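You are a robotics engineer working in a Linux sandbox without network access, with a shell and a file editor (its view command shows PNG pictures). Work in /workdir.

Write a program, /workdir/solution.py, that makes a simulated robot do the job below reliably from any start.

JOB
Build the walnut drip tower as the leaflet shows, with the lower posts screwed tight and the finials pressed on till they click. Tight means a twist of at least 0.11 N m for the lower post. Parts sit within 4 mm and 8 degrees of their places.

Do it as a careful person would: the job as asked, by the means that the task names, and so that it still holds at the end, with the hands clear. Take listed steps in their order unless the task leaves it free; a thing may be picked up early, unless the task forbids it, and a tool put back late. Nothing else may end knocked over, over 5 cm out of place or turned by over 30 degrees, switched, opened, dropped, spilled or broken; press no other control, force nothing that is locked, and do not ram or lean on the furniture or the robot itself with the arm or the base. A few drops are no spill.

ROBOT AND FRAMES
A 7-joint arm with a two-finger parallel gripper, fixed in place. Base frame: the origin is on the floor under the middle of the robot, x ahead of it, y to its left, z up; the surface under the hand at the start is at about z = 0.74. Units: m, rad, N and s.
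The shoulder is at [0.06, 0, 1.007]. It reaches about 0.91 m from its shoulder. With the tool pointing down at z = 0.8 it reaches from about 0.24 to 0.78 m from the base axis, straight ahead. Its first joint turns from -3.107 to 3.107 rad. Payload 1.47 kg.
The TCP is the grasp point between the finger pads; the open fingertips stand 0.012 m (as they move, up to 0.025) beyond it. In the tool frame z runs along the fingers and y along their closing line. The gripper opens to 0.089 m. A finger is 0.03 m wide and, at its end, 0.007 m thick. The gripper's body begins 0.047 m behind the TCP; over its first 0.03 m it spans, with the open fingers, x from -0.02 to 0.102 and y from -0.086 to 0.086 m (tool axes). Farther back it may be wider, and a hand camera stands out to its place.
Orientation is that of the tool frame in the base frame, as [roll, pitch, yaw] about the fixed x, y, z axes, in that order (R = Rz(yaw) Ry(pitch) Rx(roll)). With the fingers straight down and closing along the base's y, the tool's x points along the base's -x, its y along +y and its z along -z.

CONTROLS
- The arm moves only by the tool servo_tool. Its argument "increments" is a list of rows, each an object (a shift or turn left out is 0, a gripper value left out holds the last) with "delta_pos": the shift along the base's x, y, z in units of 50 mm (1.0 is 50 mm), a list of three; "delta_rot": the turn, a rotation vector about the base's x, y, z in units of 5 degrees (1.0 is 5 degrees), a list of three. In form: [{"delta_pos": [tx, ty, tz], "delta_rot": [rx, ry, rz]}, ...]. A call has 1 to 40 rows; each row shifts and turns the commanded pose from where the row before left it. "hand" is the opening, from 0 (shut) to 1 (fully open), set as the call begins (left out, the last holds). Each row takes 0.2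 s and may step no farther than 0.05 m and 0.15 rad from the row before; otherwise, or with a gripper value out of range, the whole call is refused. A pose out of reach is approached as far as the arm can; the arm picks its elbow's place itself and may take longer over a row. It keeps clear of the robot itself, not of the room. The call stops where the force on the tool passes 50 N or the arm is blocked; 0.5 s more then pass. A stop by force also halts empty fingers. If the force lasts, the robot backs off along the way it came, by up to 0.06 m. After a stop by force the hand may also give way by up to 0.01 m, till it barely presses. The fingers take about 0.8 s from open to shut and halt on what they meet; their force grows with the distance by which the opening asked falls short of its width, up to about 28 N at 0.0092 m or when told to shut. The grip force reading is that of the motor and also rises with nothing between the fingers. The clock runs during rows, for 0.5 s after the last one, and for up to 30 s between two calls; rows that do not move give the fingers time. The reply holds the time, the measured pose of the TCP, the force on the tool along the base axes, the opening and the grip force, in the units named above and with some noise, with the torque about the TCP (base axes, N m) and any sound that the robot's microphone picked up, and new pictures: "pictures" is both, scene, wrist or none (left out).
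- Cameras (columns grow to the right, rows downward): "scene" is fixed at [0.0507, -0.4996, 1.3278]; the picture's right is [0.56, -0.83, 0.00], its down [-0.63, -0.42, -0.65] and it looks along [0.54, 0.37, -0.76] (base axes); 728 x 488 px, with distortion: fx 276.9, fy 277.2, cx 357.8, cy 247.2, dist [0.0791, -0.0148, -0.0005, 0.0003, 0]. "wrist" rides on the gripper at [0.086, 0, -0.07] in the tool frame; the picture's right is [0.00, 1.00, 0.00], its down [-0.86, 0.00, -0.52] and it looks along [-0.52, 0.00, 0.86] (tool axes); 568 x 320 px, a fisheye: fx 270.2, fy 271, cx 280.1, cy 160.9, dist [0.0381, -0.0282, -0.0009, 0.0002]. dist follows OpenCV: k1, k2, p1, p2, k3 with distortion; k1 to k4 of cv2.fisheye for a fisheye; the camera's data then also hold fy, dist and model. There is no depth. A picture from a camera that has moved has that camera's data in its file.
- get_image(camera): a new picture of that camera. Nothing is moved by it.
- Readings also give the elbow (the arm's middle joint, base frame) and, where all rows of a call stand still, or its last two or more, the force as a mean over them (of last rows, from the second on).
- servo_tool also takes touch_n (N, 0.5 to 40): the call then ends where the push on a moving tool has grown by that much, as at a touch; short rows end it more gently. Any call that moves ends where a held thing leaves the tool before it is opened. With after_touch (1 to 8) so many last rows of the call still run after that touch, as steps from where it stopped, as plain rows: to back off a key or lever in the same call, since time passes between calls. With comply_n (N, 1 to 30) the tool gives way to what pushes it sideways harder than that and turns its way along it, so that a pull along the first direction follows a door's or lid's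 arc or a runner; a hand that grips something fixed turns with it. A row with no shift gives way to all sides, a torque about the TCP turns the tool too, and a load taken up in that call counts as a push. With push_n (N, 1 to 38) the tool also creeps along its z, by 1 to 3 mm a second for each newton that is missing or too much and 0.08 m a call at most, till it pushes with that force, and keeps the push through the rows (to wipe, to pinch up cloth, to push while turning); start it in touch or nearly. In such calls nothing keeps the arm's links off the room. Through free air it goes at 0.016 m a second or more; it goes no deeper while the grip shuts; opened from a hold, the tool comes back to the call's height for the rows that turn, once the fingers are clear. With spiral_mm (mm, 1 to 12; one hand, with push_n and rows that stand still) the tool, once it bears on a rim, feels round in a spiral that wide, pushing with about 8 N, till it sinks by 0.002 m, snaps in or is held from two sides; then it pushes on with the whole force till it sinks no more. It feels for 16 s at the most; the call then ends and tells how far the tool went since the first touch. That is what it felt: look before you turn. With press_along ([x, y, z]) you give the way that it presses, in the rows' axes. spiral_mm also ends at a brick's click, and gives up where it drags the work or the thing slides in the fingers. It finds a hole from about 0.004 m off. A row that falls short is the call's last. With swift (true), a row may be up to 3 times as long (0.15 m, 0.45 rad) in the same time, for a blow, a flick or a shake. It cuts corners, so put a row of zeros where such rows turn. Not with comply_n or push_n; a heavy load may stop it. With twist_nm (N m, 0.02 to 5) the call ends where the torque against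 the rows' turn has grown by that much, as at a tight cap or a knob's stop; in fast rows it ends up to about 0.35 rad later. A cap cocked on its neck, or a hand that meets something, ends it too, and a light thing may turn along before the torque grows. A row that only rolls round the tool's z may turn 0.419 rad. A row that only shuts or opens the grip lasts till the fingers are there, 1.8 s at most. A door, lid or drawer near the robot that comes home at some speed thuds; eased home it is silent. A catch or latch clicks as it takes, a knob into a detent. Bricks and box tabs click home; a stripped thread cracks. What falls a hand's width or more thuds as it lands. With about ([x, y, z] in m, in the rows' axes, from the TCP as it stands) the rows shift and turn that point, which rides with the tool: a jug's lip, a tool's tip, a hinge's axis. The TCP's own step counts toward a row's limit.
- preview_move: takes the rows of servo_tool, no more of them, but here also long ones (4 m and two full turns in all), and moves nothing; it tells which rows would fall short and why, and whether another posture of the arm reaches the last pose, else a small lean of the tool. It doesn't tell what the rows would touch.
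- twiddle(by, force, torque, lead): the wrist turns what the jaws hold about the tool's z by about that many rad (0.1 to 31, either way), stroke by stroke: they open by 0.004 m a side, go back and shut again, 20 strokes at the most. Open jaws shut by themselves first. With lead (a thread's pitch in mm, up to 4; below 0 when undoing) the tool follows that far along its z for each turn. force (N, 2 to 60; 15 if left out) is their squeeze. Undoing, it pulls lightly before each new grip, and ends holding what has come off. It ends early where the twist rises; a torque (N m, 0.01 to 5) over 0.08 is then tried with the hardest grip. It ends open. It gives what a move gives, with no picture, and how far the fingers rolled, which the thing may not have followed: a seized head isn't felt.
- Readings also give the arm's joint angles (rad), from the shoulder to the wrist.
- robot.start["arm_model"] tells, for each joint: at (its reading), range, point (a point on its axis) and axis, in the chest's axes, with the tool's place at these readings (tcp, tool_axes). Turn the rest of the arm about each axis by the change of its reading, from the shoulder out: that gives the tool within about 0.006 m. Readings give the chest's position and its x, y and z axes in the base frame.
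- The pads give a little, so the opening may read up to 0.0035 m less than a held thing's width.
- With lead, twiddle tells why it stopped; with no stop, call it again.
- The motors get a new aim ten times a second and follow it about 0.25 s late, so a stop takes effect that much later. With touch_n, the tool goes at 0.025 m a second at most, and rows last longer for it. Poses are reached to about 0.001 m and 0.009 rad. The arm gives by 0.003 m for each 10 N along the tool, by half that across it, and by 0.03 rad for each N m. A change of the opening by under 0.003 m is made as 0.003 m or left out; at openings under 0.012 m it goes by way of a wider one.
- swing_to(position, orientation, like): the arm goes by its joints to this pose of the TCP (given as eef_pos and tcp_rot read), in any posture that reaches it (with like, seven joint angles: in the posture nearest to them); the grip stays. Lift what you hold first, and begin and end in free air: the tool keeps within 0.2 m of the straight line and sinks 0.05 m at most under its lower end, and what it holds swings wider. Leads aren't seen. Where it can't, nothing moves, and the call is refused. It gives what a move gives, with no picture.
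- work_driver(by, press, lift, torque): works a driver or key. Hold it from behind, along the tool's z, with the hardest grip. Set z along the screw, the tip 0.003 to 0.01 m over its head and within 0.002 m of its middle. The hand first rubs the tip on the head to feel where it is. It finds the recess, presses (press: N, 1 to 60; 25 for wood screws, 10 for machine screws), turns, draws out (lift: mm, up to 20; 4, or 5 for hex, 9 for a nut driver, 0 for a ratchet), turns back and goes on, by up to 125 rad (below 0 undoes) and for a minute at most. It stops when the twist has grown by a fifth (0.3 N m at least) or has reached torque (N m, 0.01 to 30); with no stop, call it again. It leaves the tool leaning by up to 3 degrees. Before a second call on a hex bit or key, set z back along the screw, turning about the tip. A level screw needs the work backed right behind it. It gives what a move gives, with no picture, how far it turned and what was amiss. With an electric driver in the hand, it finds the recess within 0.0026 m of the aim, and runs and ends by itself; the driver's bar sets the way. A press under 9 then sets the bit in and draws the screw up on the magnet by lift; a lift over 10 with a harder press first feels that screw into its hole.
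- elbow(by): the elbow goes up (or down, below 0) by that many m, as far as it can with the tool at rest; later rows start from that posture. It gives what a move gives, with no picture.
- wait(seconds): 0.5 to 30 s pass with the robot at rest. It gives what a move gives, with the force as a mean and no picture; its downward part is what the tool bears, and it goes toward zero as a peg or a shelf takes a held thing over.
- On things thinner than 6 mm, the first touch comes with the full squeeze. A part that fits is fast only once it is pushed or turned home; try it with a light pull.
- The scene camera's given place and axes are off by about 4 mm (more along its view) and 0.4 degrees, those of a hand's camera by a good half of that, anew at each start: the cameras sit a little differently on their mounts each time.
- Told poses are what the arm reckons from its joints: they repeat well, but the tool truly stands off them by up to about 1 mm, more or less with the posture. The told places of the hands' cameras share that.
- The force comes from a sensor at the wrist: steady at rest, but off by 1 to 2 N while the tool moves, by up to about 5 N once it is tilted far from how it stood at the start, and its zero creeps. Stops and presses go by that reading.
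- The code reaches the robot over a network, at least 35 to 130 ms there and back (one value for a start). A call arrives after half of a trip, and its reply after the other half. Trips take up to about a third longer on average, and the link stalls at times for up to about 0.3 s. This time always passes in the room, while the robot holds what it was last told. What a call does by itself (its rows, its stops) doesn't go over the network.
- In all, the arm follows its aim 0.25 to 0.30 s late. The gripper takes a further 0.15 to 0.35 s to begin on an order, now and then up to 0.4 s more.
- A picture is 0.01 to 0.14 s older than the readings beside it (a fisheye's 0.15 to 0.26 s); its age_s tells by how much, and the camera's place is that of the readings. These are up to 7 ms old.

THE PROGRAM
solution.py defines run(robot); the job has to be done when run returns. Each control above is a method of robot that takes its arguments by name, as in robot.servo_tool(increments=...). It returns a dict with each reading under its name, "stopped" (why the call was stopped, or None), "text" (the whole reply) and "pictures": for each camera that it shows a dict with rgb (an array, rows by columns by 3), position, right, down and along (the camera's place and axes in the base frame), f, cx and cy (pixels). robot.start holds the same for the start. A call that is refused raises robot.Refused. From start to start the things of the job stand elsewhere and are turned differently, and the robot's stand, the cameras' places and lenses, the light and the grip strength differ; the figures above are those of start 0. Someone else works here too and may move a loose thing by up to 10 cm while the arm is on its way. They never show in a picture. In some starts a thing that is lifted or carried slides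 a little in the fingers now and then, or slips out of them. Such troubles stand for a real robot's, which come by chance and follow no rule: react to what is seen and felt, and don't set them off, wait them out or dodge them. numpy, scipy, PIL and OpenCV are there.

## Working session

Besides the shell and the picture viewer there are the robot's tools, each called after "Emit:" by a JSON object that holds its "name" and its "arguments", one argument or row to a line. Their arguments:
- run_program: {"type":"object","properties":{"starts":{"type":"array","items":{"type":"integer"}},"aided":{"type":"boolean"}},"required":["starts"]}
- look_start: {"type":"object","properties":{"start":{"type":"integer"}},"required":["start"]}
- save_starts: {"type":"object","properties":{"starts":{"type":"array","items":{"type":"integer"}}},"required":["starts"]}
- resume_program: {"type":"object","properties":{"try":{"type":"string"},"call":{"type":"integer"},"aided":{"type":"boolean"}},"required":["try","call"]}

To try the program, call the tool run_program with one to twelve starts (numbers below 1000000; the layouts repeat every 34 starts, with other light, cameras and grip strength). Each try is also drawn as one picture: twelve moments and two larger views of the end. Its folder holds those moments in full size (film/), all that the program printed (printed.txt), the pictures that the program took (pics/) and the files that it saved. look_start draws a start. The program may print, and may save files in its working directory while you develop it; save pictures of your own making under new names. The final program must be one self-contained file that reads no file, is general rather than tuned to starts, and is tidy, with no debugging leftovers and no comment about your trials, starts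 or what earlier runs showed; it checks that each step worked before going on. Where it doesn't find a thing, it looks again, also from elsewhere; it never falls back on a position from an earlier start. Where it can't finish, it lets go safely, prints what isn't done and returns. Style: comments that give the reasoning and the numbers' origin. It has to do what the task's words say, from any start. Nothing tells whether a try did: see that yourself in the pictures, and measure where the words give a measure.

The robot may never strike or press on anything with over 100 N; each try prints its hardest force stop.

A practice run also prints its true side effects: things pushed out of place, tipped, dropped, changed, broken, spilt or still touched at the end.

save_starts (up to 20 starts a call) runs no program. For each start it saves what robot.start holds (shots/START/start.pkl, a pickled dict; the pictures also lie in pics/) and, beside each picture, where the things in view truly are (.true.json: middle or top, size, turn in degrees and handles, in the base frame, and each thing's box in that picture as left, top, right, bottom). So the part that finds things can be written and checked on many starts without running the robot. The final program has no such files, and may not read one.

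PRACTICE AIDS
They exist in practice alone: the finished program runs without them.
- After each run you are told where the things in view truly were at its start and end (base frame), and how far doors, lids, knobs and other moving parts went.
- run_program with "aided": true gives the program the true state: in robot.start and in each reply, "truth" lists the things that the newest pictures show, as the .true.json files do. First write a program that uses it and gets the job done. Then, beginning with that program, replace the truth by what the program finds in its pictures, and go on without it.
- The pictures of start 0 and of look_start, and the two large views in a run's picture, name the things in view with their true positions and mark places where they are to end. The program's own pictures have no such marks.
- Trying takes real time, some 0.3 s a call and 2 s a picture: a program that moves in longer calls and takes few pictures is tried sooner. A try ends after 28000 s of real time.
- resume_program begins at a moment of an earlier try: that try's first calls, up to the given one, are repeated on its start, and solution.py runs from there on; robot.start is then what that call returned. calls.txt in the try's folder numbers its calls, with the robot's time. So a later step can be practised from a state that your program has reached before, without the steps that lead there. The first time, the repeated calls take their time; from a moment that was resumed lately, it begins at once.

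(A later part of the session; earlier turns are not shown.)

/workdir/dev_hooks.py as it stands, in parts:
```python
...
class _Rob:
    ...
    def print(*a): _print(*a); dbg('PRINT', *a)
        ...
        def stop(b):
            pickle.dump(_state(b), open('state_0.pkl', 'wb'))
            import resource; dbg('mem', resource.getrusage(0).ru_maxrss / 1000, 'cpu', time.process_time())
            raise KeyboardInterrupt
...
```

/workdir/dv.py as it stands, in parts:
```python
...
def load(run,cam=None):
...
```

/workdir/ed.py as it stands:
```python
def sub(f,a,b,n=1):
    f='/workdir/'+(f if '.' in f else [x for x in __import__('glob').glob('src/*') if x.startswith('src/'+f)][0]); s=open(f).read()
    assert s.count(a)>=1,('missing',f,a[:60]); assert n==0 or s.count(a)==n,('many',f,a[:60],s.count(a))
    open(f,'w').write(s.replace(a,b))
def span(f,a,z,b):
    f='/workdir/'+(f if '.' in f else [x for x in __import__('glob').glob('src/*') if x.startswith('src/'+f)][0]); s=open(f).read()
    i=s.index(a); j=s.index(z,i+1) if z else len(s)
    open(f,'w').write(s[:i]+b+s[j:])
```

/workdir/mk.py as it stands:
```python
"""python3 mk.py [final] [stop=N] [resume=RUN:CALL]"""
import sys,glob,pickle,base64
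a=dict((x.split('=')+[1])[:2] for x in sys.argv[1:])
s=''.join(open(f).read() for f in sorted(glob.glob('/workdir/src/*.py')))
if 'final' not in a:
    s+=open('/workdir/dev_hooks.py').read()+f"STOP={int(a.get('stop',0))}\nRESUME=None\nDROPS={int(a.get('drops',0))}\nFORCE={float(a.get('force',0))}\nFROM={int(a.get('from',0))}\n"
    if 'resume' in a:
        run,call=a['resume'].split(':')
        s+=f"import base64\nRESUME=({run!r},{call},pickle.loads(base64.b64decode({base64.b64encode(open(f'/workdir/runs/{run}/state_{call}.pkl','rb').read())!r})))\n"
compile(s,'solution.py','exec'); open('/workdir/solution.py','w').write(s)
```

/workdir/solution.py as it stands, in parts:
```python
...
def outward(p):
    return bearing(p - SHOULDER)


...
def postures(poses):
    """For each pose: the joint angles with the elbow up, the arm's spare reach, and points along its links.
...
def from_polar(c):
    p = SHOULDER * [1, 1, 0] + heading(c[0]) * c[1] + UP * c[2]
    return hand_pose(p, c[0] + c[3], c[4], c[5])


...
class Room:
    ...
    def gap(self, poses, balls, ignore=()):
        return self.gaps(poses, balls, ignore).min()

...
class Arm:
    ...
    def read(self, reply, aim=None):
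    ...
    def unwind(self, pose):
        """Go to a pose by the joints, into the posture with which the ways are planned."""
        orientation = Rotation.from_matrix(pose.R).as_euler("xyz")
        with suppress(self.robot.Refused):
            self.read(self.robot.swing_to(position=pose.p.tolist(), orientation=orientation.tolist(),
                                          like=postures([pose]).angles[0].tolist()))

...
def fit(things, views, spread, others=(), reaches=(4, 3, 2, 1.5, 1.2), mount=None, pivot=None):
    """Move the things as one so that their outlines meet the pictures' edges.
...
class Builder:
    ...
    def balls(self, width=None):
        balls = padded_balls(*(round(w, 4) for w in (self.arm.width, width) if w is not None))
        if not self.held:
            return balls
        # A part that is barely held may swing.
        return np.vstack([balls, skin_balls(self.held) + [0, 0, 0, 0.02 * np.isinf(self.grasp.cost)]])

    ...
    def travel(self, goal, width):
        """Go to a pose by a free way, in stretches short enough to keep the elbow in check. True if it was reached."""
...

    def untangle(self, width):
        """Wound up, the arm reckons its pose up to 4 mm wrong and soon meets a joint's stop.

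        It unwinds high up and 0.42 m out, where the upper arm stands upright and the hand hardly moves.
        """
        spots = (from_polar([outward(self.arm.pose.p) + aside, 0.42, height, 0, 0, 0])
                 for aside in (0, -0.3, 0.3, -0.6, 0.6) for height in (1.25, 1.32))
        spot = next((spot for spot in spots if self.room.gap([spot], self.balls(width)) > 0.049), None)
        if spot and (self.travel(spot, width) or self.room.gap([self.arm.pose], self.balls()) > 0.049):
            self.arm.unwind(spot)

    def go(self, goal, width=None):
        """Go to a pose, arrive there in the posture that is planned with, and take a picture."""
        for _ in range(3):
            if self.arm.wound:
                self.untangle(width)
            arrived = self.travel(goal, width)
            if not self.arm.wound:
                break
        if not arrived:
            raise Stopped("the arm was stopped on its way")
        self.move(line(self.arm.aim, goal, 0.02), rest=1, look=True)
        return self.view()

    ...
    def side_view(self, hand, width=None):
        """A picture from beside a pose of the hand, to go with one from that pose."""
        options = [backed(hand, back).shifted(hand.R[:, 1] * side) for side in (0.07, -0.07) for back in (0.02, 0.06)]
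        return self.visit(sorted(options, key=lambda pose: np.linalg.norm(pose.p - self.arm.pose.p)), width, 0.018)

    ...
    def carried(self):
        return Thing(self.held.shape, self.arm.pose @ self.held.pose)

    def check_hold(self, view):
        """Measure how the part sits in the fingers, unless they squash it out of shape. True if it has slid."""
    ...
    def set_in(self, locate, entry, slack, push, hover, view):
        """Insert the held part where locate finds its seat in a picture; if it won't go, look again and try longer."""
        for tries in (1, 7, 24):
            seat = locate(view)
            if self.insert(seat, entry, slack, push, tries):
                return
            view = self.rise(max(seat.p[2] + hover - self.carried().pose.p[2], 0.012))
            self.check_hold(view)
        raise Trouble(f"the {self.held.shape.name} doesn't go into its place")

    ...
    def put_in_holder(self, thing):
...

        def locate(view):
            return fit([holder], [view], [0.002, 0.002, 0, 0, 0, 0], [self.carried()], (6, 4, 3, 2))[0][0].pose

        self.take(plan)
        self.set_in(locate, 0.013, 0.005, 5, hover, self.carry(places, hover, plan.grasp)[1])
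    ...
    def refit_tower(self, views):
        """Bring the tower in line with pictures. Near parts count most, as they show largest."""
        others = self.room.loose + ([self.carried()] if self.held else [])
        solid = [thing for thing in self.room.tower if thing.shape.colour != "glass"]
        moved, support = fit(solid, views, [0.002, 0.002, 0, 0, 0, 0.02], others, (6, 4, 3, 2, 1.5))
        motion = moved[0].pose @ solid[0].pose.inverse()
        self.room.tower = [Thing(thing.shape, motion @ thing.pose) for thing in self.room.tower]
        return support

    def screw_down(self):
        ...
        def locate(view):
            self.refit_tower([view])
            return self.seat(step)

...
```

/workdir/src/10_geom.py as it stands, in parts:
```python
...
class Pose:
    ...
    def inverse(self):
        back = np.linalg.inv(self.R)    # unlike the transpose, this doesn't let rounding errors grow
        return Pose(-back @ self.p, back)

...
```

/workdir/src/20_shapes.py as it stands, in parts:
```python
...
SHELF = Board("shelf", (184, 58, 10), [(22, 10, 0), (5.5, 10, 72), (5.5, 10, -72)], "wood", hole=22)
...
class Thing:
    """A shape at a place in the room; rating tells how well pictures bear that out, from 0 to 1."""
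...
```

```bash
cd /workdir; cat > /tmp/e.py <<'EOF'
from ed import *
span('70','    def untangle(self, width):','    def go(self, goal', '''    def untangle(self, width):
        """Wound up, the arm reckons its pose up to 4 mm wrong and soon meets a joint's stop.

        It unwinds high up, on its way in from 0.42 m, where the upper arm stands upright and the hand hardly sways.
        """
        ways = ([from_polar([outward(self.arm.pose.p) + aside, radius, height, 0, 0, 0]) for radius in (0.42, 0.30)]
                for aside in (0, -0.3, 0.3, -0.6, 0.6) for height in (1.25, 1.30))
        way = next((way for way in ways if self.room.gap(way, self.balls(width)) > 0.049), None)
        if way and (self.travel(way[0], width) or self.room.gap([self.arm.pose], self.balls()) > 0.049):
            self.arm.unwind(way[1])

''')
sub('70','''        for tries in (1, 7, 24):
            seat = locate(view)
''','''        for tries in (1, 7, 24):
            seat = locate(view, tries > 1)
''')
sub('70','''        def locate(view):
            return fit([holder]''','''        def locate(view, _):
            return fit([holder]''')
sub('70','''        def locate(view):
            self.refit_tower([view])
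            return self.seat(step)
''','''        def locate(view, again):
            if shape is not SHELF:
                self.refit_tower([view])
            elif again:
                # A shelf in the hand hides the posts, which show only from beside the tower.
                over = self.arm.aim
                self.refit_tower(self.side_view(over))
                self.check_hold(self.go(over))
            return self.seat(step)
''')
sub('70','''        others = self.room.loose + ([self.carried()] if self.held else [])
        solid = [thing for thing in self.room.tower if thing.shape.colour != "glass"]
        moved, support = fit(solid, views, [0.002, 0.002, 0, 0, 0, 0.02], others, (6, 4, 3, 2, 1.5))
        motion = moved[0].pose @ solid[0].pose.inverse()
        self.room.tower = [Thing(thing.shape, motion @ thing.pose) for thing in self.room.tower]
        return support
''','''        others = self.room.loose + ([self.carried()] if self.held else [])
        solid = [thing for thing in self.room.tower if thing.shape.colour != "glass"]
        if views:
            moved, _ = fit(solid, views, [0.002, 0.002, 0, 0, 0, 0.02], others, (6, 4, 3, 2, 1.5))
            motion = moved[0].pose @ solid[0].pose.inverse()
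            self.room.tower = [Thing(thing.shape, motion @ thing.pose) for thing in self.room.tower]
''')
EOF
python3 /tmp/e.py; python3 mk.py final; python3 - <<'EOF'
exec(open('/workdir/solution.py').read())
for r in (.42,.3):
    for z in (1.25,1.3): print(r,z,postures([from_polar([0,r,z,0,0,0])]).angles[0].round(2),postures([from_polar([0,r,z,0,0,0])]).spare)
import pickle,glob
# has the base ever moved?
for f in sorted(glob.glob('runs/02[2-8]_*/log.pkl')):
    L=pickle.load(open(f,'rb'))
    c=np.array([u['centre'] for l in L for u in (l['truth'] or []) if 'tower base' in u['name']])
    if len(c): print(f[5:18],np.round(np.ptp(c,axis=0)*1000,1),end='; ')
EOF
cat src/10_geom.py src/20_shapes.py
```

```text
0.42 1.25 [0.   0.   0.   1.19 0.   1.94 0.  ] [0.05012989]
0.42 1.3 [0.   0.21 0.   0.73 0.   2.2  0.  ] [0.00856269]
0.3 1.25 [ 0.   -0.4  -0.    1.59  0.    1.95  0.  ] [0.11005246]
0.3 1.3 [ 0.   -0.27 -0.    1.3   0.    2.12  0.  ] [0.06420902]
022_start2/lo [0. 0. 0.]; 022_start22/l [0. 0. 0.]; 022_start23/l [0. 0. 0.]; 022_start25/l [0. 0. 0.]; 022_start27/l [0. 0. 0.]; 022_start29/l [0. 0. 0.]; 022_start31/l [0. 0. 0.]; 022_start33/l [0. 0. 0.]; 023_start34/l [1. 0. 0.]; 023_start36/l [0. 1. 0.]; 023_start39/l [1. 1. 0.]; 023_start41/l [0. 0. 0.]; 023_start53/l [1. 1. 0.]; 023_start58/l [0. 0. 0.]; 025_start101/ [0. 1. 0.]; 025_start68/l [0. 0. 0.]; 025_start73/l [1. 0. 0.]; 025_start76/l [2. 1. 0.]; 025_start79/l [0. 0. 0.]; 025_start81/l [1. 1. 0.]; 025_start86/l [0. 1. 0.]; 025_start88/l [0. 1. 0.]; 025_start90/l [0. 0. 0.]; 025_start93/l [0. 0. 0.]; 025_start95/l [1. 0. 0.]; 025_start98/l [0. 1. 0.]; 027_start81/l [0. 0. 0.]; 028_start101/ [0. 1. 0.]; 028_start103/ [0. 0. 0.]; 028_start105/ [0. 1. 0.]; 028_start106/ [0. 1. 0.]; 028_start108/ [1. 1. 0.];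 028_start111/ [0. 1. 0.]; 028_start112/ [1. 1. 0.]; 028_start114/ [1. 1. 0.]; 028_start116/ [0. 0. 0.]; 028_start117/ [0. 1. 0.]; 028_start73/l [1. 3. 0.]; 028_start90/l [0. 0. 0.]; from collections import namedtuple
from contextlib import contextmanager, suppress
from functools import lru_cache
from itertools import islice, product

import cv2
import numpy as np
from scipy import ndimage
from scipy.sparse.csgraph import dijkstra
from scipy.spatial.transform import Rotation

MM = 0.001
DEG = np.pi / 180
UP = np.array([0.0, 0.0, 1.0])
CHANCE = np.random.default_rng(0)


# ---------------------------------------------------------------- geometry

def unit(v):
    v = np.asarray(v, float)
    return v / (np.linalg.norm(v, axis=-1, keepdims=True) + 1e-12)


def cross(a, b):
    return np.array([a[1] * b[2] - a[2] * b[1], a[2] * b[0] - a[0] * b[2], a[0] * b[1] - a[1] * b[0]])


def turn(vector):
    """The rotation matrix of a rotation vector."""
    return Rotation.from_rotvec(np.asarray(vector, float)).as_matrix()


def turn_between(old, new):
    """The rotation vector that carries one orientation into another."""
    return Rotation.from_matrix(new @ old.T).as_rotvec()


def heading(angle):
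    return np.array([np.cos(angle), np.sin(angle), 0.0])


def bearing(v):
    return np.arctan2(v[1], v[0])


def wrap(angle):
    return (angle + np.pi) % (2 * np.pi) - np.pi


def angle_between(a, b):
    return np.arccos(np.clip(unit(a) @ unit(b), -1, 1))


class Pose:
    """A place and an orientation."""

    def __init__(self, p, R=None):
        self.p = np.array(p, float)
        self.R = np.eye(3) if R is None else np.array(R, float)

    def __matmul__(self, other):
        return Pose(self.p + self.R @ other.p, self.R @ other.R)

    def inverse(self):
        back = np.linalg.inv(self.R)    # unlike the transpose, this doesn't let rounding errors grow
        return Pose(-back @ self.p, back)

    def apply(self, points):
        return np.asarray(points, float) @ self.R.T + self.p

    def local(self, points):
        return (np.asarray(points, float) - self.p) @ self.R

    def shifted(self, shift):
        return Pose(self.p + shift, self.R)

    def raised(self, height):
        return self.shifted(UP * height)

    def nudged(self, six):
        """Shifted and turned about its own origin, along the outer axes."""
        return Pose(self.p + six[:3], turn(six[3:]) @ self.R)

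    @property
    def axis(self):
        return self.R[:, 2]

    @property
    def tilt(self):
        return angle_between(self.axis, UP)

    @property
    def yaw(self):
        return bearing(self.R[:, 0])


# ------------------------------------------------------------------ shapes
# Sizes are in mm, measured on the parts. A shape's origin is the middle of its
# foot when it stands as in the leaflet.

def circle(radius, height, x=0.0, spacing=4 * MM, start=0.0, end=2 * np.pi):
    """Points on a level circle or an arc of it, and their tangents."""
    count = int(round(np.clip(2 * np.pi * radius / spacing, 12, 0.18 / spacing) * (end - start) / (2 * np.pi)))
    a = start + (np.arange(count) + 0.5) * (end - start) / max(count, 1)
    c, s = np.cos(a), np.sin(a)
    return np.array([x + radius * c, radius * s, 0 * a + height]).T, np.array([-s, c, 0 * a]).T


def segment(start, end, spacing=4 * MM):
    """Points on a straight edge, and their tangents."""
    run = np.subtract(end, start)
    count = int(np.clip(round(np.linalg.norm(run) / spacing), 1, 30))
    return start + (np.arange(count)[:, None] + 0.5) / count * run, np.tile(unit(run), (count, 1))


def joined(edges):
    return tuple(np.vstack(column) for column in zip(*edges))


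def from_box(*beyond):
    """The signed distance from a box, given how far points lie beyond its faces along each of its axes."""
    return np.sqrt((np.maximum(beyond, 0) ** 2).sum(0)) + np.minimum(np.max(beyond, 0), 0)


def inner_points(shape):
    """Points inside the material: from any side, they show the part's colour."""
    box = np.random.default_rng(0).uniform(-1, 1, (4000, 3)) * [shape.radius, shape.radius, shape.height / 2]
    points = box + shape.middle
    return points[shape.distance(points) < -0.7 * MM][:150]


class Turned:
    """A part with an axis of revolution.

    outside and bore run upward as (radius, height); rims are the circles that
    show as edges in a picture.
    """
    round = True
    CELL = 0.5 * MM
    PAD = 20 * MM

    def __init__(self, name, outside, bore, rims, colour):
        self.name, self.colour = name, colour
        self.outside = np.array(outside) * MM
        self.rims = np.array(rims) * MM
        self.radius, self.height = self.outside.max(0)
        self.half = np.array([self.radius, self.radius, self.height / 2])
        self.middle = UP * self.height / 2
        self.bound = np.hypot(self.radius, self.height / 2)
        self.edges = {spacing: joined([circle(*rim, 0, spacing) for rim in self.rims]) for spacing in (2 * MM, 4 * MM)}
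        profile = np.vstack([[0, 0], self.outside, [0, self.height]])
        self.corners, self.runs = profile[:-1], np.diff(profile, axis=0)
        # Convex corners that are no rims show only where they make the silhouette.
        self.bulges = [k for k in range(1, len(self.runs)) if np.linalg.det(self.runs[k - 1:k + 1]) > 0
                       and abs(self.rims - self.corners[k]).max(1).min() > 1.2 * MM]
        r = np.arange(0, self.radius + self.PAD, self.CELL)[:, None]
        z = np.arange(-self.PAD, self.height + self.PAD, self.CELL) + self.CELL / 2
        solid = r < np.interp(z, *self.outside.T[::-1], left=0, right=0)
        if bore:
            solid &= r >= np.interp(z, *np.array(bore).T[::-1] * MM, left=0, right=0)
        edt = ndimage.distance_transform_edt
        self.field = np.where(solid, 0.5 - edt(solid), edt(~solid) - 0.5) * self.CELL
        heights = np.union1d(self.outside[:, 1], np.arange(0, self.height, 12 * MM))
        rings = [(np.interp(h, *self.outside.T[::-1]), h) for h in heights]
        self.skin = joined([circle(*ring) for ring in rings + list(self.outside)])[0][::2]
        self.core = inner_points(self)

    def distance(self, points):
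        """Signed distance of points (own frame) from the material."""
        r, z = np.hypot(points[..., 0], points[..., 1]), points[..., 2] + self.PAD
        i = np.minimum(r / self.CELL + 0.5, self.field.shape[0] - 1).astype(int)
        j = np.clip(z / self.CELL, 0, self.field.shape[1] - 1).astype(int)
        beyond = np.hypot(np.maximum(r - self.radius, 0),
                          np.maximum(abs(points[..., 2] - self.height / 2) - self.height / 2, 0))
        return np.where(beyond > self.PAD, beyond, self.field[i, j])

    def contour(self, eye):
        """The rims, and the lines where the surface turns away from the eye."""
        spacing = (2 if np.linalg.norm(eye - self.middle) < 0.2 else 4) * MM
        (r, z), (dr, dz), toward = self.corners.T, self.runs.T, bearing(eye)
        facing = np.arccos(np.clip((r * dz + dr * (eye[2] - z)) / (np.hypot(*eye[:2]) * dz + 1e-12), -1, 1))
        edges = [self.edges[spacing]]
        for side in (-1, 1):
            for k in np.flatnonzero((dz > 2 * MM) & (abs(np.cos(facing)) < 0.95)):
                out = heading(toward + side * facing[k])
                start = out * r[k] + UP * z[k]
                edges.append(segment(start, start + out * dr[k] + UP * dz[k], spacing))
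            edges += [circle(r[k], z[k], 0, spacing, *sorted(toward + side * facing[k - 1:k + 1])) for k in self.bulges]
        return joined(edges)

    def depth_below(self, axis):
        """How far the part reaches below its origin when its axis points this way."""
        return max(self.outside @ [np.hypot(*axis[:2]), -axis[2]])


class Board:
    """A flat, oblong part; rims are circles on it as (radius, height, x)."""
    round = False

    def __init__(self, name, size, rims, colour, hole=0.0, inset=0.0):
        self.name, self.colour, self.hole = name, colour, hole * MM
        self.half = np.array(size) * MM / 2
        self.height = size[2] * MM
        self.radius = np.hypot(*self.half[:2])
        self.middle = UP * self.height / 2
        self.bound = np.linalg.norm(self.half)
        self.rims = np.array(rims).reshape(-1, 3) * MM
        x, y, z = *(self.half[:2] - inset * MM), self.height - inset * MM
        corners = np.array([(x, y, z), (-x, y, z), (-x, -y, z), (x, -y, z)])
        sides = [segment(a, b) for a, b in zip(corners, np.roll(corners, 1, 0))]
        self.edges = joined(sides + [circle(*rim) for rim in self.rims])
        top = joined(sides)[0][::2]
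        self.skin = np.vstack([top, top * [1, 1, 0]])
        self.core = inner_points(self)

    def distance(self, points):
        box = from_box(*(abs(points[..., k] - self.middle[k]) - self.half[k] for k in range(3)))
        return np.maximum(box, self.hole - np.hypot(points[..., 0], points[..., 1])) if self.hole else box

    def contour(self, eye):
        return self.edges

    def depth_below(self, axis):
        return 0.0


class Tray(Board):
    """A shallow tray: a floor within a thin rim with round corners."""
    FLOOR = 6 * MM
    RIM = 2.7 * MM
    CORNER = 12 * MM

    def beyond(self, points):
        """How far points lie outside the rim, seen from above."""
        return from_box(*(abs(points[..., k]) - self.half[k] + self.CORNER for k in range(2))) - self.CORNER

    def distance(self, points):
        beyond, z = self.beyond(points), points[..., 2]
        rim = from_box(abs(beyond + self.RIM / 2) - self.RIM / 2, z - self.height)
        return np.minimum(rim, from_box(beyond, z - self.FLOOR))

    def contour(self, eye):
        points, tangents = self.edges
        straight = (abs(points[:, :2]) < self.half[:2] - self.CORNER).any(1)
        points, tangents = points[straight], tangents[straight]
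        return joined([(points, tangents), (points + self.RIM * np.cross(tangents, UP), tangents)])


POST_X = 72 * MM        # studs and shelf holes lie this far from the middle

BASE = Board("base", (190, 120, 18), [(44.7, 20.5, 0), (42.1, 20.5, 0)], "wood", inset=0.4)
TRAY = Tray("tray", (270, 329.4, 16.5), [], "tray")
SHELF = Board("shelf", (184, 58, 10), [(22, 10, 0), (5.5, 10, 72), (5.5, 10, -72)], "wood", hole=22)
LOWER_POST = Turned("lower post", [(9.9, 0), (9.9, 122), (4.9, 122), (4.9, 156), (3.5, 157.5)], [],
                    [(10, 121.8), (5, 155.8), (3.5, 157.7)], "wood brass")
UPPER_POST = Turned("upper post", [(9.8, 0), (9.9, 128), (4.9, 128), (4.9, 147), (3.5, 148.5)], [],
                    [(10, 128.2), (4.9, 129), (5, 147), (3.5, 148.7)], "dark brass")
CARAFE = Turned("carafe", [(38, 0), (38.5, 3), (40.2, 30), (40.5, 52), (24.6, 78), (24.6, 100.5)],
                [(36.5, 4), (38.5, 52), (22.6, 78), (22.6, 100.5)], [(38.5, 3), (24.3, 100.5), (22.5, 100.3)], "glass")
COVER = Turned("carafe cover", [(20, 0), (20, 8), (27, 8), (27, 15)], [(8, 0), (8, 15)],
               [(27, 9), (27, 15), (8, 15)], "dark sheen")
RING = Turned("seat ring", [(21.7, 0), (21.7, 8.5), (27, 8.5), (27, 16)], [(18.5, 0), (18.5, 16)],
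              [(27, 9.3), (27, 15.8), (18.4, 15.7), (18.6, 1.2)], "white stone")
BREW_GLASS = Turned("brew glass", [(3, 0), (3, 10), (17.3, 12), (17.3, 19), (27.8, 25.5), (27.8, 94.5)],
                    [(15, 22), (25.6, 28), (25.6, 94.5)], [(27.3, 25.2), (28, 94.5), (25.6, 94.5)], "glass")
FILTER = Turned("stone filter", [(23.2, 0), (24, 4.5), (2.4, 4.5), (2.4, 45), (6, 45), (6, 57), (4.5, 58.5)], [],
                [(23.8, 4.4), (20.6, 6), (6, 57), (4.4, 58.5)], "white stone")
DISH = Turned("shower dish", [(24.5, 0), (24.5, 6), (29.3, 6), (29.3, 16.2)],
              [(23, 2), (23, 7), (28, 8), (28, 16.2)], [(29.3, 6.4), (29.3, 16.3)], "copper glint")
FINIAL = Turned("finial", [(10.2, 0), (10.2, 13.6), (9.5, 17), (6.7, 21.4)], [(5, 0), (5, 18)],
                [(10.2, 0.2), (5, 0), (6.7, 21.3)], "brass glint")
VALVE = Turned("drip valve", [(2.7, 0), (2.7, 8), (5, 8), (5, 27), (17.5, 27), (17.5, 40), (24, 40), (24, 48.2)],
               [(15.5, 30), (15.5, 48.2)], [(24, 48.2), (15.6, 47.2)], "brass glint")
WATER_GLASS = Turned("water glass", [(12.8, 0), (12.8, 14), (28.4, 25.5), (29.5, 96)],
                     [(11.5, 16), (27, 27), (27.7, 96)], [(28.5, 26), (29.7, 96), (27.7, 96)], "glass")
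LID = Turned("lid", [(27, 0), (27, 7), (30.6, 7), (30.6, 10.5), (28.6, 12.5), (9, 13), (9, 25.8), (6.9, 28)], [],
             [(30.6, 10.5), (8.9, 13.1), (9, 25.8), (6.9, 28)], "wood")
# The sleeves on the trays in which these parts can stand; the tallest, which is the easiest to tell, comes first.
HOLDERS = {part: Turned("holder", [(radius, 0), (radius, height)], [(radius - 3.5, 0), (radius - 3.5, height)],
                        [(radius, 0), (radius, height), (radius - 3.5, height)], "holder")
           for part, radius, height in ((VALVE, 23, 39), (BREW_GLASS, 22.5, 22), (WATER_GLASS, 18, 10))}
# What the posts and the shelves rest in or on, on their trays.
COLLAR = Turned("collar", [(14, 0), (14, 12)], [(11, 0), (11, 12)], [(14, 12)], None)
RIBS = Board("ribs", (96, 44, 7), [], None)
BASE.hub = Turned("brass ring", [(42, 17), (42, 20.5)], [], BASE.rims[:, :2] / MM, "wood")
SHELF.hub = Turned("shelf hole", [(29, 6.5), (29, 10)], [(22, 6.5), (22, 10)], [(22, 10)], "wood")


class Thing:
    """A shape at a place in the room; rating tells how well pictures bear that out, from 0 to 1."""

    def __init__(self, shape, pose, rating=0.0):
        self.shape, self.rating = shape, rating
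        self.place(pose)

    def place(self, pose):
        self.pose, self.middle, extent = pose, pose.apply(self.shape.middle), abs(pose.R) @ self.shape.half
        self.box = self.middle - extent, self.middle + extent

    def distance(self, points):
        return self.shape.distance(self.pose.local(points))
```

```bash
cd /workdir; cat src/50_find.py src/60_plan.py
```

```text
# ------------------------------------------------------------ finding parts

class Chart:
    """The table from above: for each cell and colour, the share of the pictures that show it there."""
    CELL = 3 * MM
    CORNER = np.array([-0.25, -0.9, TABLE + 0.008])

    def __init__(self, views):
        x, y = np.mgrid[0:1.4:self.CELL, 0:1.9:self.CELL]
        self.points = self.CORNER + np.stack([x, y, 0 * x], -1)
        seen, votes = np.zeros(x.shape), {tint: np.zeros(x.shape, np.float32) for tint in TINTS}
        for view in views:
            uv = view.project(self.points)
            weight = view.shows(uv) * unit(view.told.p - self.points)[..., 2] ** 2
            seen += weight
            colours = view.colours(uv)
            for tint in TINTS:
                votes[tint] += weight * tinted(colours, tint)
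        self.seen = seen > 0.1
        for tint in TINTS:
            votes[tint] *= self.seen / (seen + 1e-6)
        self.share = votes

    def disc(self, diameter):
        return cv2.getStructuringElement(cv2.MORPH_ELLIPSE, (int(diameter / self.CELL) | 1,) * 2)

    def patches(self, mask, least_width):
        """The outlines of a mask's patches, largest first."""
        mask = cv2.morphologyEx(mask.astype(np.uint8), cv2.MORPH_OPEN, self.disc(least_width))
        outlines = cv2.findContours(mask, cv2.RETR_EXTERNAL, cv2.CHAIN_APPROX_SIMPLE)[0]
        return sorted(outlines, key=cv2.contourArea, reverse=True)

    def table_top(self):
        """The space over the table, which is the rectangle round the green patches."""
        green = [patch for patch in self.patches(self.share["table"] > 0.6, 0.04)
                 if cv2.contourArea(patch) * self.CELL ** 2 > 0.008]
        if not green:
            raise Trouble("the table is nowhere to be seen")
        pose, size = self.rectangle(np.vstack(green))
        return Thing(Board("table", [*size / MM, 400], [], None), pose.raised(-0.1))

    def rectangle(self, patch):
        """The pose of the rectangle round a patch, with y along its length, and its size."""
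        (y, x), (along_y, along_x), angle = cv2.minAreaRect(patch)
        yaw = (90 * (along_x > along_y) - angle) * DEG
        return (Pose([*self.CORNER[:2] + self.CELL * np.array([x, y]), TABLE], turn(UP * yaw)),
                np.sort([along_x, along_y]) * self.CELL)

    def trays(self, table):
        patches = self.patches((self.share["tray"] > 0.4) & (table.distance(self.points) < 0), 0.009)
        return [Thing(TRAY, pose) for pose, size in map(self.rectangle, patches)
                if abs(size - 2 * TRAY.half[:2]).max() < 0.06]

    def clutter(self, table, known):
        """Boxes, square to the table, round whatever else takes up a hand's width of it."""
        other = (table.distance(self.points) < 0) & self.seen & (self.share["table"] < 0.1)
        for thing in known:
            other[other] = thing.distance(self.points[other]) > 0.012
        boxes = []
        for patch in self.patches(other, 0.07):
            corners = table.pose.local(self.points[patch[:, 0, 1], patch[:, 0, 0]])[:, :2]
            middle = table.pose.apply([*(corners.min(0) + corners.max(0)) / 2, 0])
            if np.ptp(corners, axis=0).min() > 0.095:
                boxes.append(Thing(Board("bin", [*np.ptp(corners, axis=0) / MM, 100], [], None),
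                                   Pose([*middle[:2], TABLE], table.pose.R)))
        return boxes

    def spots(self, tint, fallen, table, share):
        """Places, one tile apart, near which at least this share of the pictures shows a part's colour."""
        area = (self.seen & (table.distance(self.points) < 0)).astype(np.uint8)
        if tint != "glass" or fallen:
            area &= sum(self.share[name] for name in tint.split()) >= share
        if fallen:
            # Blurred edges take on all sorts of colours, but only in thin lines.
            area = cv2.morphologyEx(area, cv2.MORPH_OPEN, self.disc(0.02 if tint == "glass" else 0.009))
        step = int(TILE / self.CELL)
        near = cv2.dilate(area, np.ones((step + 4, step + 4), np.uint8))
        return self.points[::step, ::step][near[::step, ::step] > 0]


TILE = 0.045


def lattice(reach, step, heights=(0,)):
    """Small offsets to every side."""
    steps = np.arange(-reach, reach + step / 2, step)
    return np.array(list(product(steps, steps, heights)))


def resting(shape, tilt, yaw, spot):
    """The shape with its middle over a spot and its lowest point on it."""
    R = turn(UP * yaw) @ turn([0, tilt, 0])
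    return Thing(shape, Pose(spot - R @ shape.middle * [1, 1, 0] + UP * shape.depth_below(R[:, 2]), R))


def gleam_share(thing, views, others):
    """How much of a glass's mouth shows as a line that is brighter than both its sides."""
    points, tangents = circle(thing.shape.outside[-1, 0] - 1 * MM, thing.shape.height)
    points, tangents, hits, count = thing.pose.apply(points), tangents @ thing.pose.R.T, 0, 10
    for view in views:
        uv = view.project(points)
        along = unit(view.project(points + 1e-4 * tangents) - uv)
        line, *sides = (sum(view.at(view.tone, uv + k * along + side * along[:, ::-1] * [1, -1]).mean(-1)
                            for k in (-1.5, 0, 1.5)) / 3 for side in (0, -2.5, 2.5))
        shown = view.shows(uv) & ~hidden(points, view.told.p, others)
        hits, count = hits + (shown & (line > np.maximum(*sides) + 0.5)).sum(), count + shown.sum()
    return hits / count


def veil_share(thing, views, others):
    """How much of a lying glass's flanks is paler just inside the outline than just outside."""
    hits, count = 0, 10
    for view in views:
        points, tangents = outline([thing], view, others)
        points = points[abs(tangents @ thing.pose.axis) > 0.9]
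        if len(points):
            out = unit(thing.pose.local(points) * [1, 1, 0]) @ thing.pose.R.T * MM
            inside, outside = (sum(view.at(view.tone, view.project(points + out * side * k))[:, 2] for k in (2, 3, 4))
                               for side in (-1, 1))
            hits, count = hits + (inside > outside + 6).sum(), count + len(points)
    return hits / count


def colour_share(thing, views, others=()):
    """How much of the thing shows in its own colour; the pin of a post, which tells its ends apart, counts extra."""
    def share(points, tint):
        points, hits, count = thing.pose.apply(points), 0, 0
        for view in views:
            uv = view.project(points)
            shown = view.shows(uv) & ~hidden(points, view.told.p, others)
            hits, count = hits + (tinted(view.colours(uv), tint) & shown).sum(), count + shown.sum()
        return hits / count if count else 0.7 * (tint == shape.colour)

    shape = thing.shape
    if shape in (LOWER_POST, UPPER_POST):
        pin = np.outer(shape.height - np.arange(3, 16, 2) * MM, UP)
        return share(shape.core, shape.colour) * min(1.0, 0.6 + share(pin, "brass glint") + 0.3 * (thing.pose.tilt < 0.1))
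    return share(shape.core, shape.colour)


def settle(thing, views, others=(), shift=0.004, lean=0.03):
    """Fit a thing that is roughly placed, and rate the result by its edges and its look."""
    near = best_views(views, thing.middle, 4)
    if not near:
        return Thing(thing.shape, thing.pose)
    (thing,), support = fit([thing], near, [shift] * 3 + [lean, lean, max(lean, 0.03)], others)
    colour = 1.0 if tint_of(thing) == "any" else colour_share(thing, near, others)
    if tint_of(thing) == "any":
        chance, look = 0.34, min(1.0, gleam_share(thing, near, others) / 0.55)
    elif tint_of(thing) == "glass":
        chance, look = 0.17, min(1.0, veil_share(thing, near, others) / 0.75) ** 2 * min(1.0, colour / 0.65)
    else:
        chance, look = 0.28, min(1.0, colour / 0.9) ** 2
    # Shade and glare spoil the look, but from close by, edges that fit far better than by chance are proof enough.
    if np.mean([np.linalg.norm(view.told.p - thing.middle) for view in near]) < 0.27:
        look = max(look, np.clip((support - chance) / 0.12, 0, 1) * min(1.0, colour / 0.35) ** 2)
    return Thing(thing.shape, thing.pose, support * look)


def footing(thing, others):
    """How likely a pose is: 1 where the thing just touches something, less where it floats, 0 where it is sunk in."""
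    skin = thing.pose.apply(thing.shape.skin)
    # Things without a colour are modelled only roughly: they may bear a part, but don't rule it out.
    gap = min([skin[:, 2].min() - TABLE] + [max(other.distance(skin).min(), -1 if other.shape.colour else 0) for other in others])
    return 0.8 + 0.2 * np.exp(-(gap / 0.004) ** 2) if gap > 0 else np.exp(-(gap / 0.007) ** 2)


def polish(thing, views, others):
    """The best fit near that of a fallen thing. A fit sticks to the edges it first meets, so other leans are tried."""
    def refit(swing, lean=0.12):
        middle = Pose(best.pose.apply(np.median(thing.shape.core[:, 2]) * UP))
        guess = Thing(thing.shape, middle.nudged(np.r_[0, 0, 0, swing]) @ middle.inverse() @ best.pose)
        offsets = lattice(0.008, 0.002, np.arange(-8, 9, 4) * MM)
        guess.place(guess.pose.shifted(offsets[match(guess, near, offsets, 1).argmax()]))
        return rated(guess, lean)

    def rated(guess, lean):
        guess = settle(guess, views, others, 0.003, lean)
        return Thing(guess.shape, guess.pose, guess.rating * footing(guess, others))

    best, near = rated(thing, 0.12), best_views(views, thing.middle, 4)
    if not near:
        return best
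    for _ in range(4):
        step = min(0.007 / thing.shape.bound, 0.4)
        across = heading(bearing(best.pose.axis) + np.pi / 2)
        swings = [axis * side * step for axis in (across, cross(across, best.pose.axis)) for side in (-1, 1)]
        swings += [0 * UP] + [axis * np.pi for axis in (across, UP) if thing.shape.round]
        better = max(map(refit, swings), key=lambda trial: trial.rating)
        best, gain = max(best, better, key=lambda trial: trial.rating), better.rating - best.rating
        if gain < 0.01:
            break
    # If standing or lying flat fits about as well, that is the likelier.
    flat = refit(heading(bearing(best.pose.axis) + np.pi / 2) * (np.pi / 2 * round(best.pose.tilt * 2 / np.pi) - best.pose.tilt), 0.004)
    return flat if flat.rating > 0.95 * best.rating else best


def search(shape, views, spots, tilts, others, possible):
    """The best possible fits of a shape that rests near one of the spots, each with its rating.

    Without tilts it is taken to stand there. With them it has fallen, and may lie up to 2 cm higher on other things.
    """
    offsets, blur = (lattice(0.024, 0.004, (0, 0.009, 0.018)), 2) if tilts else (lattice(0.024, 0.002), 0)
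    # From one yaw to the next, the ends move by about 8 mm.
    attitudes = [(tilt, yaw) for tilt in np.array(tilts or [0]) * DEG for yaw in
                 np.linspace(0, 2 * np.pi, int(1 + np.sin(tilt) * max(12, 2 * np.pi * shape.bound / 0.009)), False)]
    guesses = []
    for spot in spots:
        near = best_views(views, spot + UP * min(shape.radius, shape.height / 2), 3)
        if not shape.round:
            # A board's round middle is found first, then the way it is turned.
            score = match(Thing(shape.hub, Pose(spot)), near, offsets, blur / 2)
            turned = [resting(shape, 0, yaw, spot + offsets[score.argmax()]) for yaw in np.arange(0, np.pi, 3 * DEG)]
            guesses += [(match(thing, near, np.zeros((1, 3)), blur)[0], thing) for thing in turned if score.max() > 0.06]
            continue
        for tilt, yaw in attitudes:
            thing = resting(shape, tilt, yaw, spot)
            score = match(thing, near, offsets, blur)
            guesses.append((score.max(), Thing(shape, thing.pose.shifted(offsets[score.argmax()]))))
    found, tried = [], []
    for _, guess in sorted(guesses, key=lambda guess: -guess[0]):
        if len(tried) < (30 if tilts else 10) and possible(guess) and not any(
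                np.linalg.norm(guess.middle - old.middle) < 0.012 and angle_between(guess.pose.axis, old.pose.axis) < 0.4
                for old in tried):
            tried.append(guess)
            found.append(settle(guess, views, others, lean=0.15 if tilts else 0.03))
    found.sort(key=lambda thing: -thing.rating)
    if tilts:
        found = [polish(thing, views, others) for thing in found[:4]]
    return sorted(filter(possible, found), key=lambda thing: -thing.rating)


def measure_hold(view, held):
    """How a part sits in the fingers: as expected, or else slid and swung between the pads.

    Poses are in the tool frame. Returns the pose, and whether the part has slid.
    """
    hand, shape = view.hand, held.shape
    pinch = hand @ Pose([0, 0, tip_depth(view.width) - 0.005])
    expected = Thing(shape, hand @ held.pose)
    (kept,), support = fit([expected], [view], [0.0007, 0.0006, 0.0005, 0.005, 0.008, 0.005], pivot=pinch)
    across = hand.R[:, 1]
    down = unit(across * across[2] - UP)
    steps = np.arange(-4, 4.1, 0.5) * MM
    offsets = np.array([down * d + cross(down, across) * s for d in steps for s in steps[3:-3]])
    guesses = []
    for slide, swing in product((0, 0.008, 0.016, 0.024), np.arange(-24, 25, 2) * DEG):
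        pose = (pinch.nudged(np.r_[down * slide, across * swing]) @ pinch.inverse()) @ expected.pose
        # Of poses that look alike, the one that asks for the least sideways creep and swing is the likeliest.
        score = match(Thing(shape, pose), [view], offsets) * (1 - 30 * abs(offsets @ cross(down, across)) - 0.25 * abs(swing))
        guesses.append((score.max(), Thing(shape, pose.shifted(offsets[score.argmax()]))))
    fits = [fit([guess], [view], [0.001, 0.0006, 0.002, 0.005, 0.03, 0.005], pivot=pinch)
            for _, guess in sorted(guesses, key=lambda guess: -guess[0])[:4]]
    (moved,), better = max(fits, key=lambda result: result[1])
    # One picture hardly tells a shift along its line of sight, so any creep but a downward one needs clear proof.
    shift = (moved.pose @ expected.pose.inverse()).apply(pinch.p) - pinch.p
    creep = abs(shift @ cross(down, across)) + max(-shift @ down, 0)
    ends = np.array([0 * UP, shape.height * UP])
    slid = (better > support + 0.01 + 30 * creep
            and np.linalg.norm(moved.pose.apply(ends) - kept.pose.apply(ends), axis=1).max() > 1.5 * MM)
    return hand.inverse() @ (moved if slid else kept).pose, slid


# --------------------------------------------------------- choosing a grasp

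# Where a part is pinched, in mm: the width there, the height of that place, and
# how far the fingertips may reach past it (the deepest hold first).
# The rubber ring would squash across, so it is taken by its wall, off its axis:
# the edges of the 30 mm finger inside meet the bore 11 mm from the middle.
Band = namedtuple("Band", "width height depths asides off", defaults=[(0, 5, -5, 9, -9), 0])
BANDS = {LOWER_POST: [Band(20, 120, (20, 14))], UPPER_POST: [Band(20, 126, (20, 14))],
         CARAFE: [Band(49.5, 97, (16, 11))], COVER: [Band(54, 14, (10, 6))],
         SHELF: [Band(58, 8, (10, 6))], RING: [Band(15.7, 14, (4, 3), (0,), 19.1)],
         BREW_GLASS: [Band(56, 86, (16, 10))], FILTER: [Band(12, 56, (10, 7))],
         DISH: [Band(59, 15, (11, 7))],
         FINIAL: [Band(21, 11, (9, 6)), Band(21, 14, (6, 4, 2.5), (0, 6, -6, 9, -9, -11, -13))],
         VALVE: [Band(48, 46, (9, 4, 3)), Band(35, 33, (5, 3))],
         WATER_GLASS: [Band(59, 88, (16, 10))], LID: [Band(18, 26, (11, 7))]}

# A part that has fallen is taken from any side and wherever it can be (width, height),
# and where it lies low, with the tips or a corner of the pads (aside, depth).
SPARE_BANDS = {LOWER_POST: [(20, 108), (20, 70), (20, 30)], UPPER_POST: [(20, 114), (20, 70), (20, 30)],
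               CARAFE: [(49.5, 90), (81, 35)], COVER: [(54, 11.5), (40, 3)], SHELF: [(58, 6)],
               RING: [(54, 12), (43.4, 3)], BREW_GLASS: [(56, 80), (56, 55), (56, 34)], FILTER: [(12, 51), (48, 2.3)],
               DISH: [(59, 11), (49, 3)], FINIAL: [(20.5, 9), (20.5, 13)], VALVE: [(48, 44), (35, 33), (10, 17)],
               WATER_GLASS: [(59, 82), (58, 55), (57, 34)], LID: [(18, 20), (61, 9), (54, 3)]}
SPARE_HOLDS = [(0, 14), (0, 8), (6, 7), (-6, 7), (0, 4), (10, 5), (-10, 5), (12, 3), (-12, 3)]
LEANS = np.array([0, 8, -8, 16, -16, 24, -24, 32, 38, 44, 50]) * DEG

# hand: the hand's pose in the part's frame. back: how far it draws back to be clear of the part.
Grasp = namedtuple("Grasp", "hand width opening back balls cost")
Plan = namedtuple("Plan", "thing grasp pick cost")


@lru_cache(None)
def padded_balls(*widths):
    """The hand at some openings, with a margin of 4 mm on all but the fingers, whose place is known best."""
    balls = np.vstack([hand_balls(width) for width in widths])
    balls[balls[:, 3] > 0.01, 3] += 4 * MM
    return balls


def as_grasps(shape, options):
    """Grasps, the best first, from options of (cost, place on the part, width, lean, aside, depth) in mm."""
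    found = []
    for (cost, place, width, lean, aside, depth), play in product(options, (12, 6)):
        width, opening = width * MM, min((width + play) * MM, FULL_OPENING)
        hand = hand_pose(np.array(place) * MM, 0, lean)
        hand = hand.shifted(-hand.R @ [aside * MM, 0, tip_depth(width) - depth * MM])
        balls = padded_balls(width + 2 * MM)
        if (shape.distance(hand.apply(balls[:, :3])) - balls[:, 3]).min() > 0:
            back = tip_depth(opening) - hand.local(shape.skin)[:, 2].min() + 0.018
            found.append(Grasp(hand, width, opening, back, padded_balls(width, opening), cost + 0.3 * (play < 12)))
    return sorted(found, key=lambda grasp: grasp.cost)


@lru_cache(None)
def grasps(shape):
    """The ways to hold a standing part. The best is upright, deep, and in the middle of the pads.

    Off their middle, the fingers keep away from a wall, or their lower corner from the floor.
    """
    return as_grasps(shape, [
        (order + abs(lean) / (25 * DEG) + 0.3 * band.depths.index(depth) + (aside / 12) ** 2 + abs(along) / 60,
         (along, band.off, band.height), band.width, lean, aside, depth)
        for order, band in enumerate(BANDS[shape])
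        for lean, depth, aside, along in product(LEANS, band.depths, band.asides, (0,) if shape.round else (0, -30))])


@lru_cache(None)
def spare_grasps(shape):
    return as_grasps(shape, [
        (0.3 * order + 6 / depth + (aside / 14) ** 2 + abs(along) / 60, (along, 0, height), width, lean, aside, depth)
        for order, (width, height) in enumerate(SPARE_BANDS[shape])
        for lean, (aside, depth), along in product(np.arange(-180, 180, 7.5) * DEG, SPARE_HOLDS,
                                                   (0,) if shape.round else (0, 30, -30, 60, -60))])


def spins(shape, pose, rolls=(0, -22, 22)):
    """The poses that are one and the same for this part, and in which the fingers close about on the level."""
    if not shape.round:
        return [pose, pose @ Pose([0, 0, 0], turn(UP * np.pi))]
    if np.sin(pose.tilt) < 0.15:
        return [pose @ Pose([0, 0, 0], turn(UP * yaw)) for yaw in np.arange(0, 6.2, 7.5 * DEG)]
    R = turn(UP * bearing(pose.axis)) @ turn([0, pose.tilt, 0])
    return [Pose(pose.p, R @ turn(UP * (side + roll) * DEG)) for side in (0, 180) for roll in rolls]


def best_hold(room, poses, grasp, lift, ignore):
    """Of a part's poses, the one that suits the hand best, as (cost, pose); None if none does."""
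    # Most fail at once, as the hand would point upward or reach below the table top.
    ups = np.array([pose.R[2] for pose in poses])
    heights = np.array([pose.p[2] for pose in poses]) + ups @ grasp.hand.p
    lowest = heights + (ups @ grasp.hand.R @ grasp.balls[:, :3].T - grasp.balls[:, 3]).min(1)
    poses = [poses[k] for k in np.flatnonzero((ups @ grasp.hand.axis < 0.05) & (lowest > TABLE))]
    if not poses:
        return None
    hands = [pose @ grasp.hand for pose in poses]
    arm = postures(hands)
    costs = (0.12 * abs(arm.angles[:, 6]) + 0.1 * abs(arm.angles[:, 4]) + np.maximum(0, 1 - arm.spare / 0.02)
             + 3 * np.maximum(0, 0.5 - arm.angles[:, 5]) + 10 * np.maximum(0, 0.12 - room.elbow_room(arm))
             + [4 * abs(hand.R[2, 1]) + 2 * max(0.7 + hand.axis[2], 0) for hand in hands]
             + CHANCE.uniform(0, room.whim, len(hands)))
    usable = [k for k in np.argsort(costs) if arm.spare[k] > 0.003]
    if not usable:
        return None
    best = None
    for k in np.array(usable)[room.gaps([hands[k] for k in usable], grasp.balls, ignore) > 0.8 * MM]:
        if best and costs[k] >= best[0]:
            break
        # A little higher the floor no longer counts, and what is left is the room at the sides.
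        ways = [hands[k].raised(h) for h in np.linspace(0.008, lift, int(lift / 0.012) + 2)]
        ways += [backed(hands[k], d) for d in np.linspace(0.012, grasp.back, int(grasp.back / 0.012) + 1)]
        gap = room.gap(ways, grasp.balls, ignore)
        cost = costs[k] + 2 * max(0, 1 - gap / (8 * MM))
        if gap > 0.8 * MM and (not best or cost < best[0]):
            best = cost, poses[k]
    return best


def skin_balls(thing):
    skin = thing.pose.apply(thing.shape.skin)
    return np.c_[skin, np.zeros(len(skin))]


def plan_move(room, start, thing, lift, places, hover, options):
    """The one of some grasps that serves best both for taking a thing and for setting it in one of the places."""
    best, dead_ends, picks = Plan(None, None, None, np.inf), 0, spins(thing.shape, thing.pose)
    for grasp in options:
        if grasp.cost + 0.3 >= best.cost or dead_ends > 5:
            break
        pick = best_hold(room, picks, grasp, lift, [thing])
        place = pick and best_hold(room, places, grasp, hover, [thing])
        if place and grasp.cost + pick[0] + place[0] < best.cost:
            hand = pick[1] @ grasp.hand
            laden = np.vstack([padded_balls(grasp.width), skin_balls(Thing(thing.shape, grasp.hand.inverse()))])
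            if (room.route(start, backed(hand, grasp.back), padded_balls(grasp.opening))
                    and room.route(hand.raised(lift), place[1].raised(hover) @ grasp.hand, laden, [thing])):
                best = Plan(thing, grasp, pick[1], grasp.cost + pick[0] + place[0])
            else:
                dead_ends += 1
    return best if best.thing else None


def respun(shape, pose, like):
    """The same pose of a part, spun about its axis to be as near as possible to another."""
    if shape.round:
        return Pose(pose.p, turn(cross(like.axis, pose.axis) / np.sinc(angle_between(like.axis, pose.axis) / np.pi)) @ like.R)
    return max(spins(shape, pose), key=lambda spun: spun.R[:, 0] @ like.R[:, 0])
```

```bash
cd /workdir; cat mk.py; sed -n 1,30p solution.py; awk 'length>120{print FILENAME":"FNR": "length}' src/*.py | wc -l; awk 'length>120{print FILENAME":"FNR": "$0}' src/*.py; python3 -m pyflakes solution.py 2>&1 | head
```

```text
"""python3 mk.py [final] [stop=N] [resume=RUN:CALL]"""
import sys,glob,pickle,base64
a=dict((x.split('=')+[1])[:2] for x in sys.argv[1:])
s=''.join(open(f).read() for f in sorted(glob.glob('/workdir/src/*.py')))
if 'final' not in a:
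    s+=open('/workdir/dev_hooks.py').read()+f"STOP={int(a.get('stop',0))}\nRESUME=None\nDROPS={int(a.get('drops',0))}\nFORCE={float(a.get('force',0))}\nFROM={int(a.get('from',0))}\n"
    if 'resume' in a:
        run,call=a['resume'].split(':')
        s+=f"import base64\nRESUME=({run!r},{call},pickle.loads(base64.b64decode({base64.b64encode(open(f'/workdir/runs/{run}/state_{call}.pkl','rb').read())!r})))\n"
compile(s,'solution.py','exec'); open('/workdir/solution.py','w').write(s)
from collections import namedtuple
from contextlib import contextmanager, suppress
from functools import lru_cache
from itertools import islice, product

import cv2
import numpy as np
from scipy import ndimage
from scipy.sparse.csgraph import dijkstra
from scipy.spatial.transform import Rotation

MM = 0.001
DEG = np.pi / 180
UP = np.array([0.0, 0.0, 1.0])
CHANCE = np.random.default_rng(0)


# ---------------------------------------------------------------- geometry

def unit(v):
    v = np.asarray(v, float)
    return v / (np.linalg.norm(v, axis=-1, keepdims=True) + 1e-12)


def cross(a, b):
    return np.array([a[1] * b[2] - a[2] * b[1], a[2] * b[0] - a[0] * b[2], a[0] * b[1] - a[1] * b[0]])


def turn(vector):
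    """The rotation matrix of a rotation vector."""
25
src/30_arm.py:84:     links = SHOULDER + np.concatenate([np.linspace(0 * elbow, elbow, 5, axis=1), np.linspace(elbow, wrist, 7, axis=1)], 1)
src/30_arm.py:178:         for centres, radii in ((hands, balls[:, 3]), (arm.links.swapaxes(1, 2), np.full(arm.links.shape[1], LINK_RADIUS))):
src/30_arm.py:182:                 near = ((low < thing.box[1] + np.maximum(gaps, 0)[:, None]) & (high > thing.box[0] - np.maximum(gaps, 0)[:, None])).all(1)
src/50_find.py:139:         return share(shape.core, shape.colour) * min(1.0, 0.6 + share(pin, "brass glint") + 0.3 * (thing.pose.tilt < 0.1))
src/50_find.py:166:     gap = min([skin[:, 2].min() - TABLE] + [max(other.distance(skin).min(), -1 if other.shape.colour else 0) for other in others])
src/50_find.py:196:     flat = refit(heading(bearing(best.pose.axis) + np.pi / 2) * (np.pi / 2 * round(best.pose.tilt * 2 / np.pi) - best.pose.tilt), 0.004)
src/50_find.py:216:             guesses += [(match(thing, near, np.zeros((1, 3)), blur)[0], thing) for thing in turned if score.max() > 0.06]
src/50_find.py:225:                 np.linalg.norm(guess.middle - old.middle) < 0.012 and angle_between(guess.pose.axis, old.pose.axis) < 0.4
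src/50_find.py:252:         score = match(Thing(shape, pose), [view], offsets) * (1 - 30 * abs(offsets @ cross(down, across)) - 0.25 * abs(swing))
src/60_plan.py:147:         return Pose(pose.p, turn(cross(like.axis, pose.axis) / np.sinc(angle_between(like.axis, pose.axis) / np.pi)) @ like.R)
src/70_job.py:28:                  CARAFE: (0, 18, 90, 105, 120, 180), COVER: ANY_TILT, SHELF: (0,), RING: ANY_TILT, DISH: ANY_TILT, LID: ANY_TILT,
src/70_job.py:29:                  FILTER: (0, 20, 40, 70, 90, 108, 126, 145), FINIAL: (0, 60, 90, 120, 180), VALVE: (40, 62, 80, 100, 125, 180),
src/70_job.py:60:     return (np.linalg.norm(apart) < min(a.shape.radius, b.shape.radius, 0.03) and abs(apart[2]) < 0.4 * (a.shape.height + b.shape.height)
src/70_job.py:61:             or min(a.distance(b.pose.apply(b.shape.core)).min(), b.distance(a.pose.apply(a.shape.core)).min()) < -3 * MM)
src/70_job.py:110:         self.held, self.grasp = Thing(shape, pose), self.grasp._replace(hand=pose.inverse(), width=self.arm.width, cost=np.inf)
src/70_job.py:222:         bench = Thing(Board("bench", (400, 3000, 650), [], None), self.room.table.pose.shifted(far * (self.room.table.shape.half[0] + 0.21)))
src/70_job.py:238:         """Add the collars and ribs under posts and shelves, and the holders: empty, or else with their parts in them."""
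src/70_job.py:242:             found = self.candidates(holder, views, chart, (), 0.3) + [thing for thing in standing if thing.shape is shape]
src/70_job.py:267:                     and not any(box.distance(thing.middle * [1, 1, 0] + UP * (TABLE + 0.05)) < -0.03 for box in self.room.bins))
src/70_job.py:328:             misses = sum(old.shape is shape and np.linalg.norm(old.middle - thing.middle) < 0.015 for old in self.misses)
src/70_job.py:372:         return max(found, self.track_down(found.shape, self.survey(CHANCE.uniform(3, 12))), key=lambda thing: thing.rating)
src/70_job.py:601:                     and self.room.gap(line(hand, end, 0.004) + line(end, backed(end, 0.06), 0.01), balls, [thing]) > MM):
src/70_job.py:687:             upright = [grasp for grasp in grasps(LOWER_POST) if grasp.hand.tilt > np.pi - DEG and abs(grasp.hand.p[0]) < MM]
src/70_job.py:743:         (placed,), _ = fit([expected], views, [play, play, 0.0003, 0.008, 0.008, 0.01], self.others(), (5, 4, 3, 2, 1.5))
src/70_job.py:753:         return sorted(self.room.loose, key=lambda thing: -np.linalg.norm((thing.middle - SHOULDER)[:2]) - self.over_base(thing))
python3.13: No module named pyflakes
```

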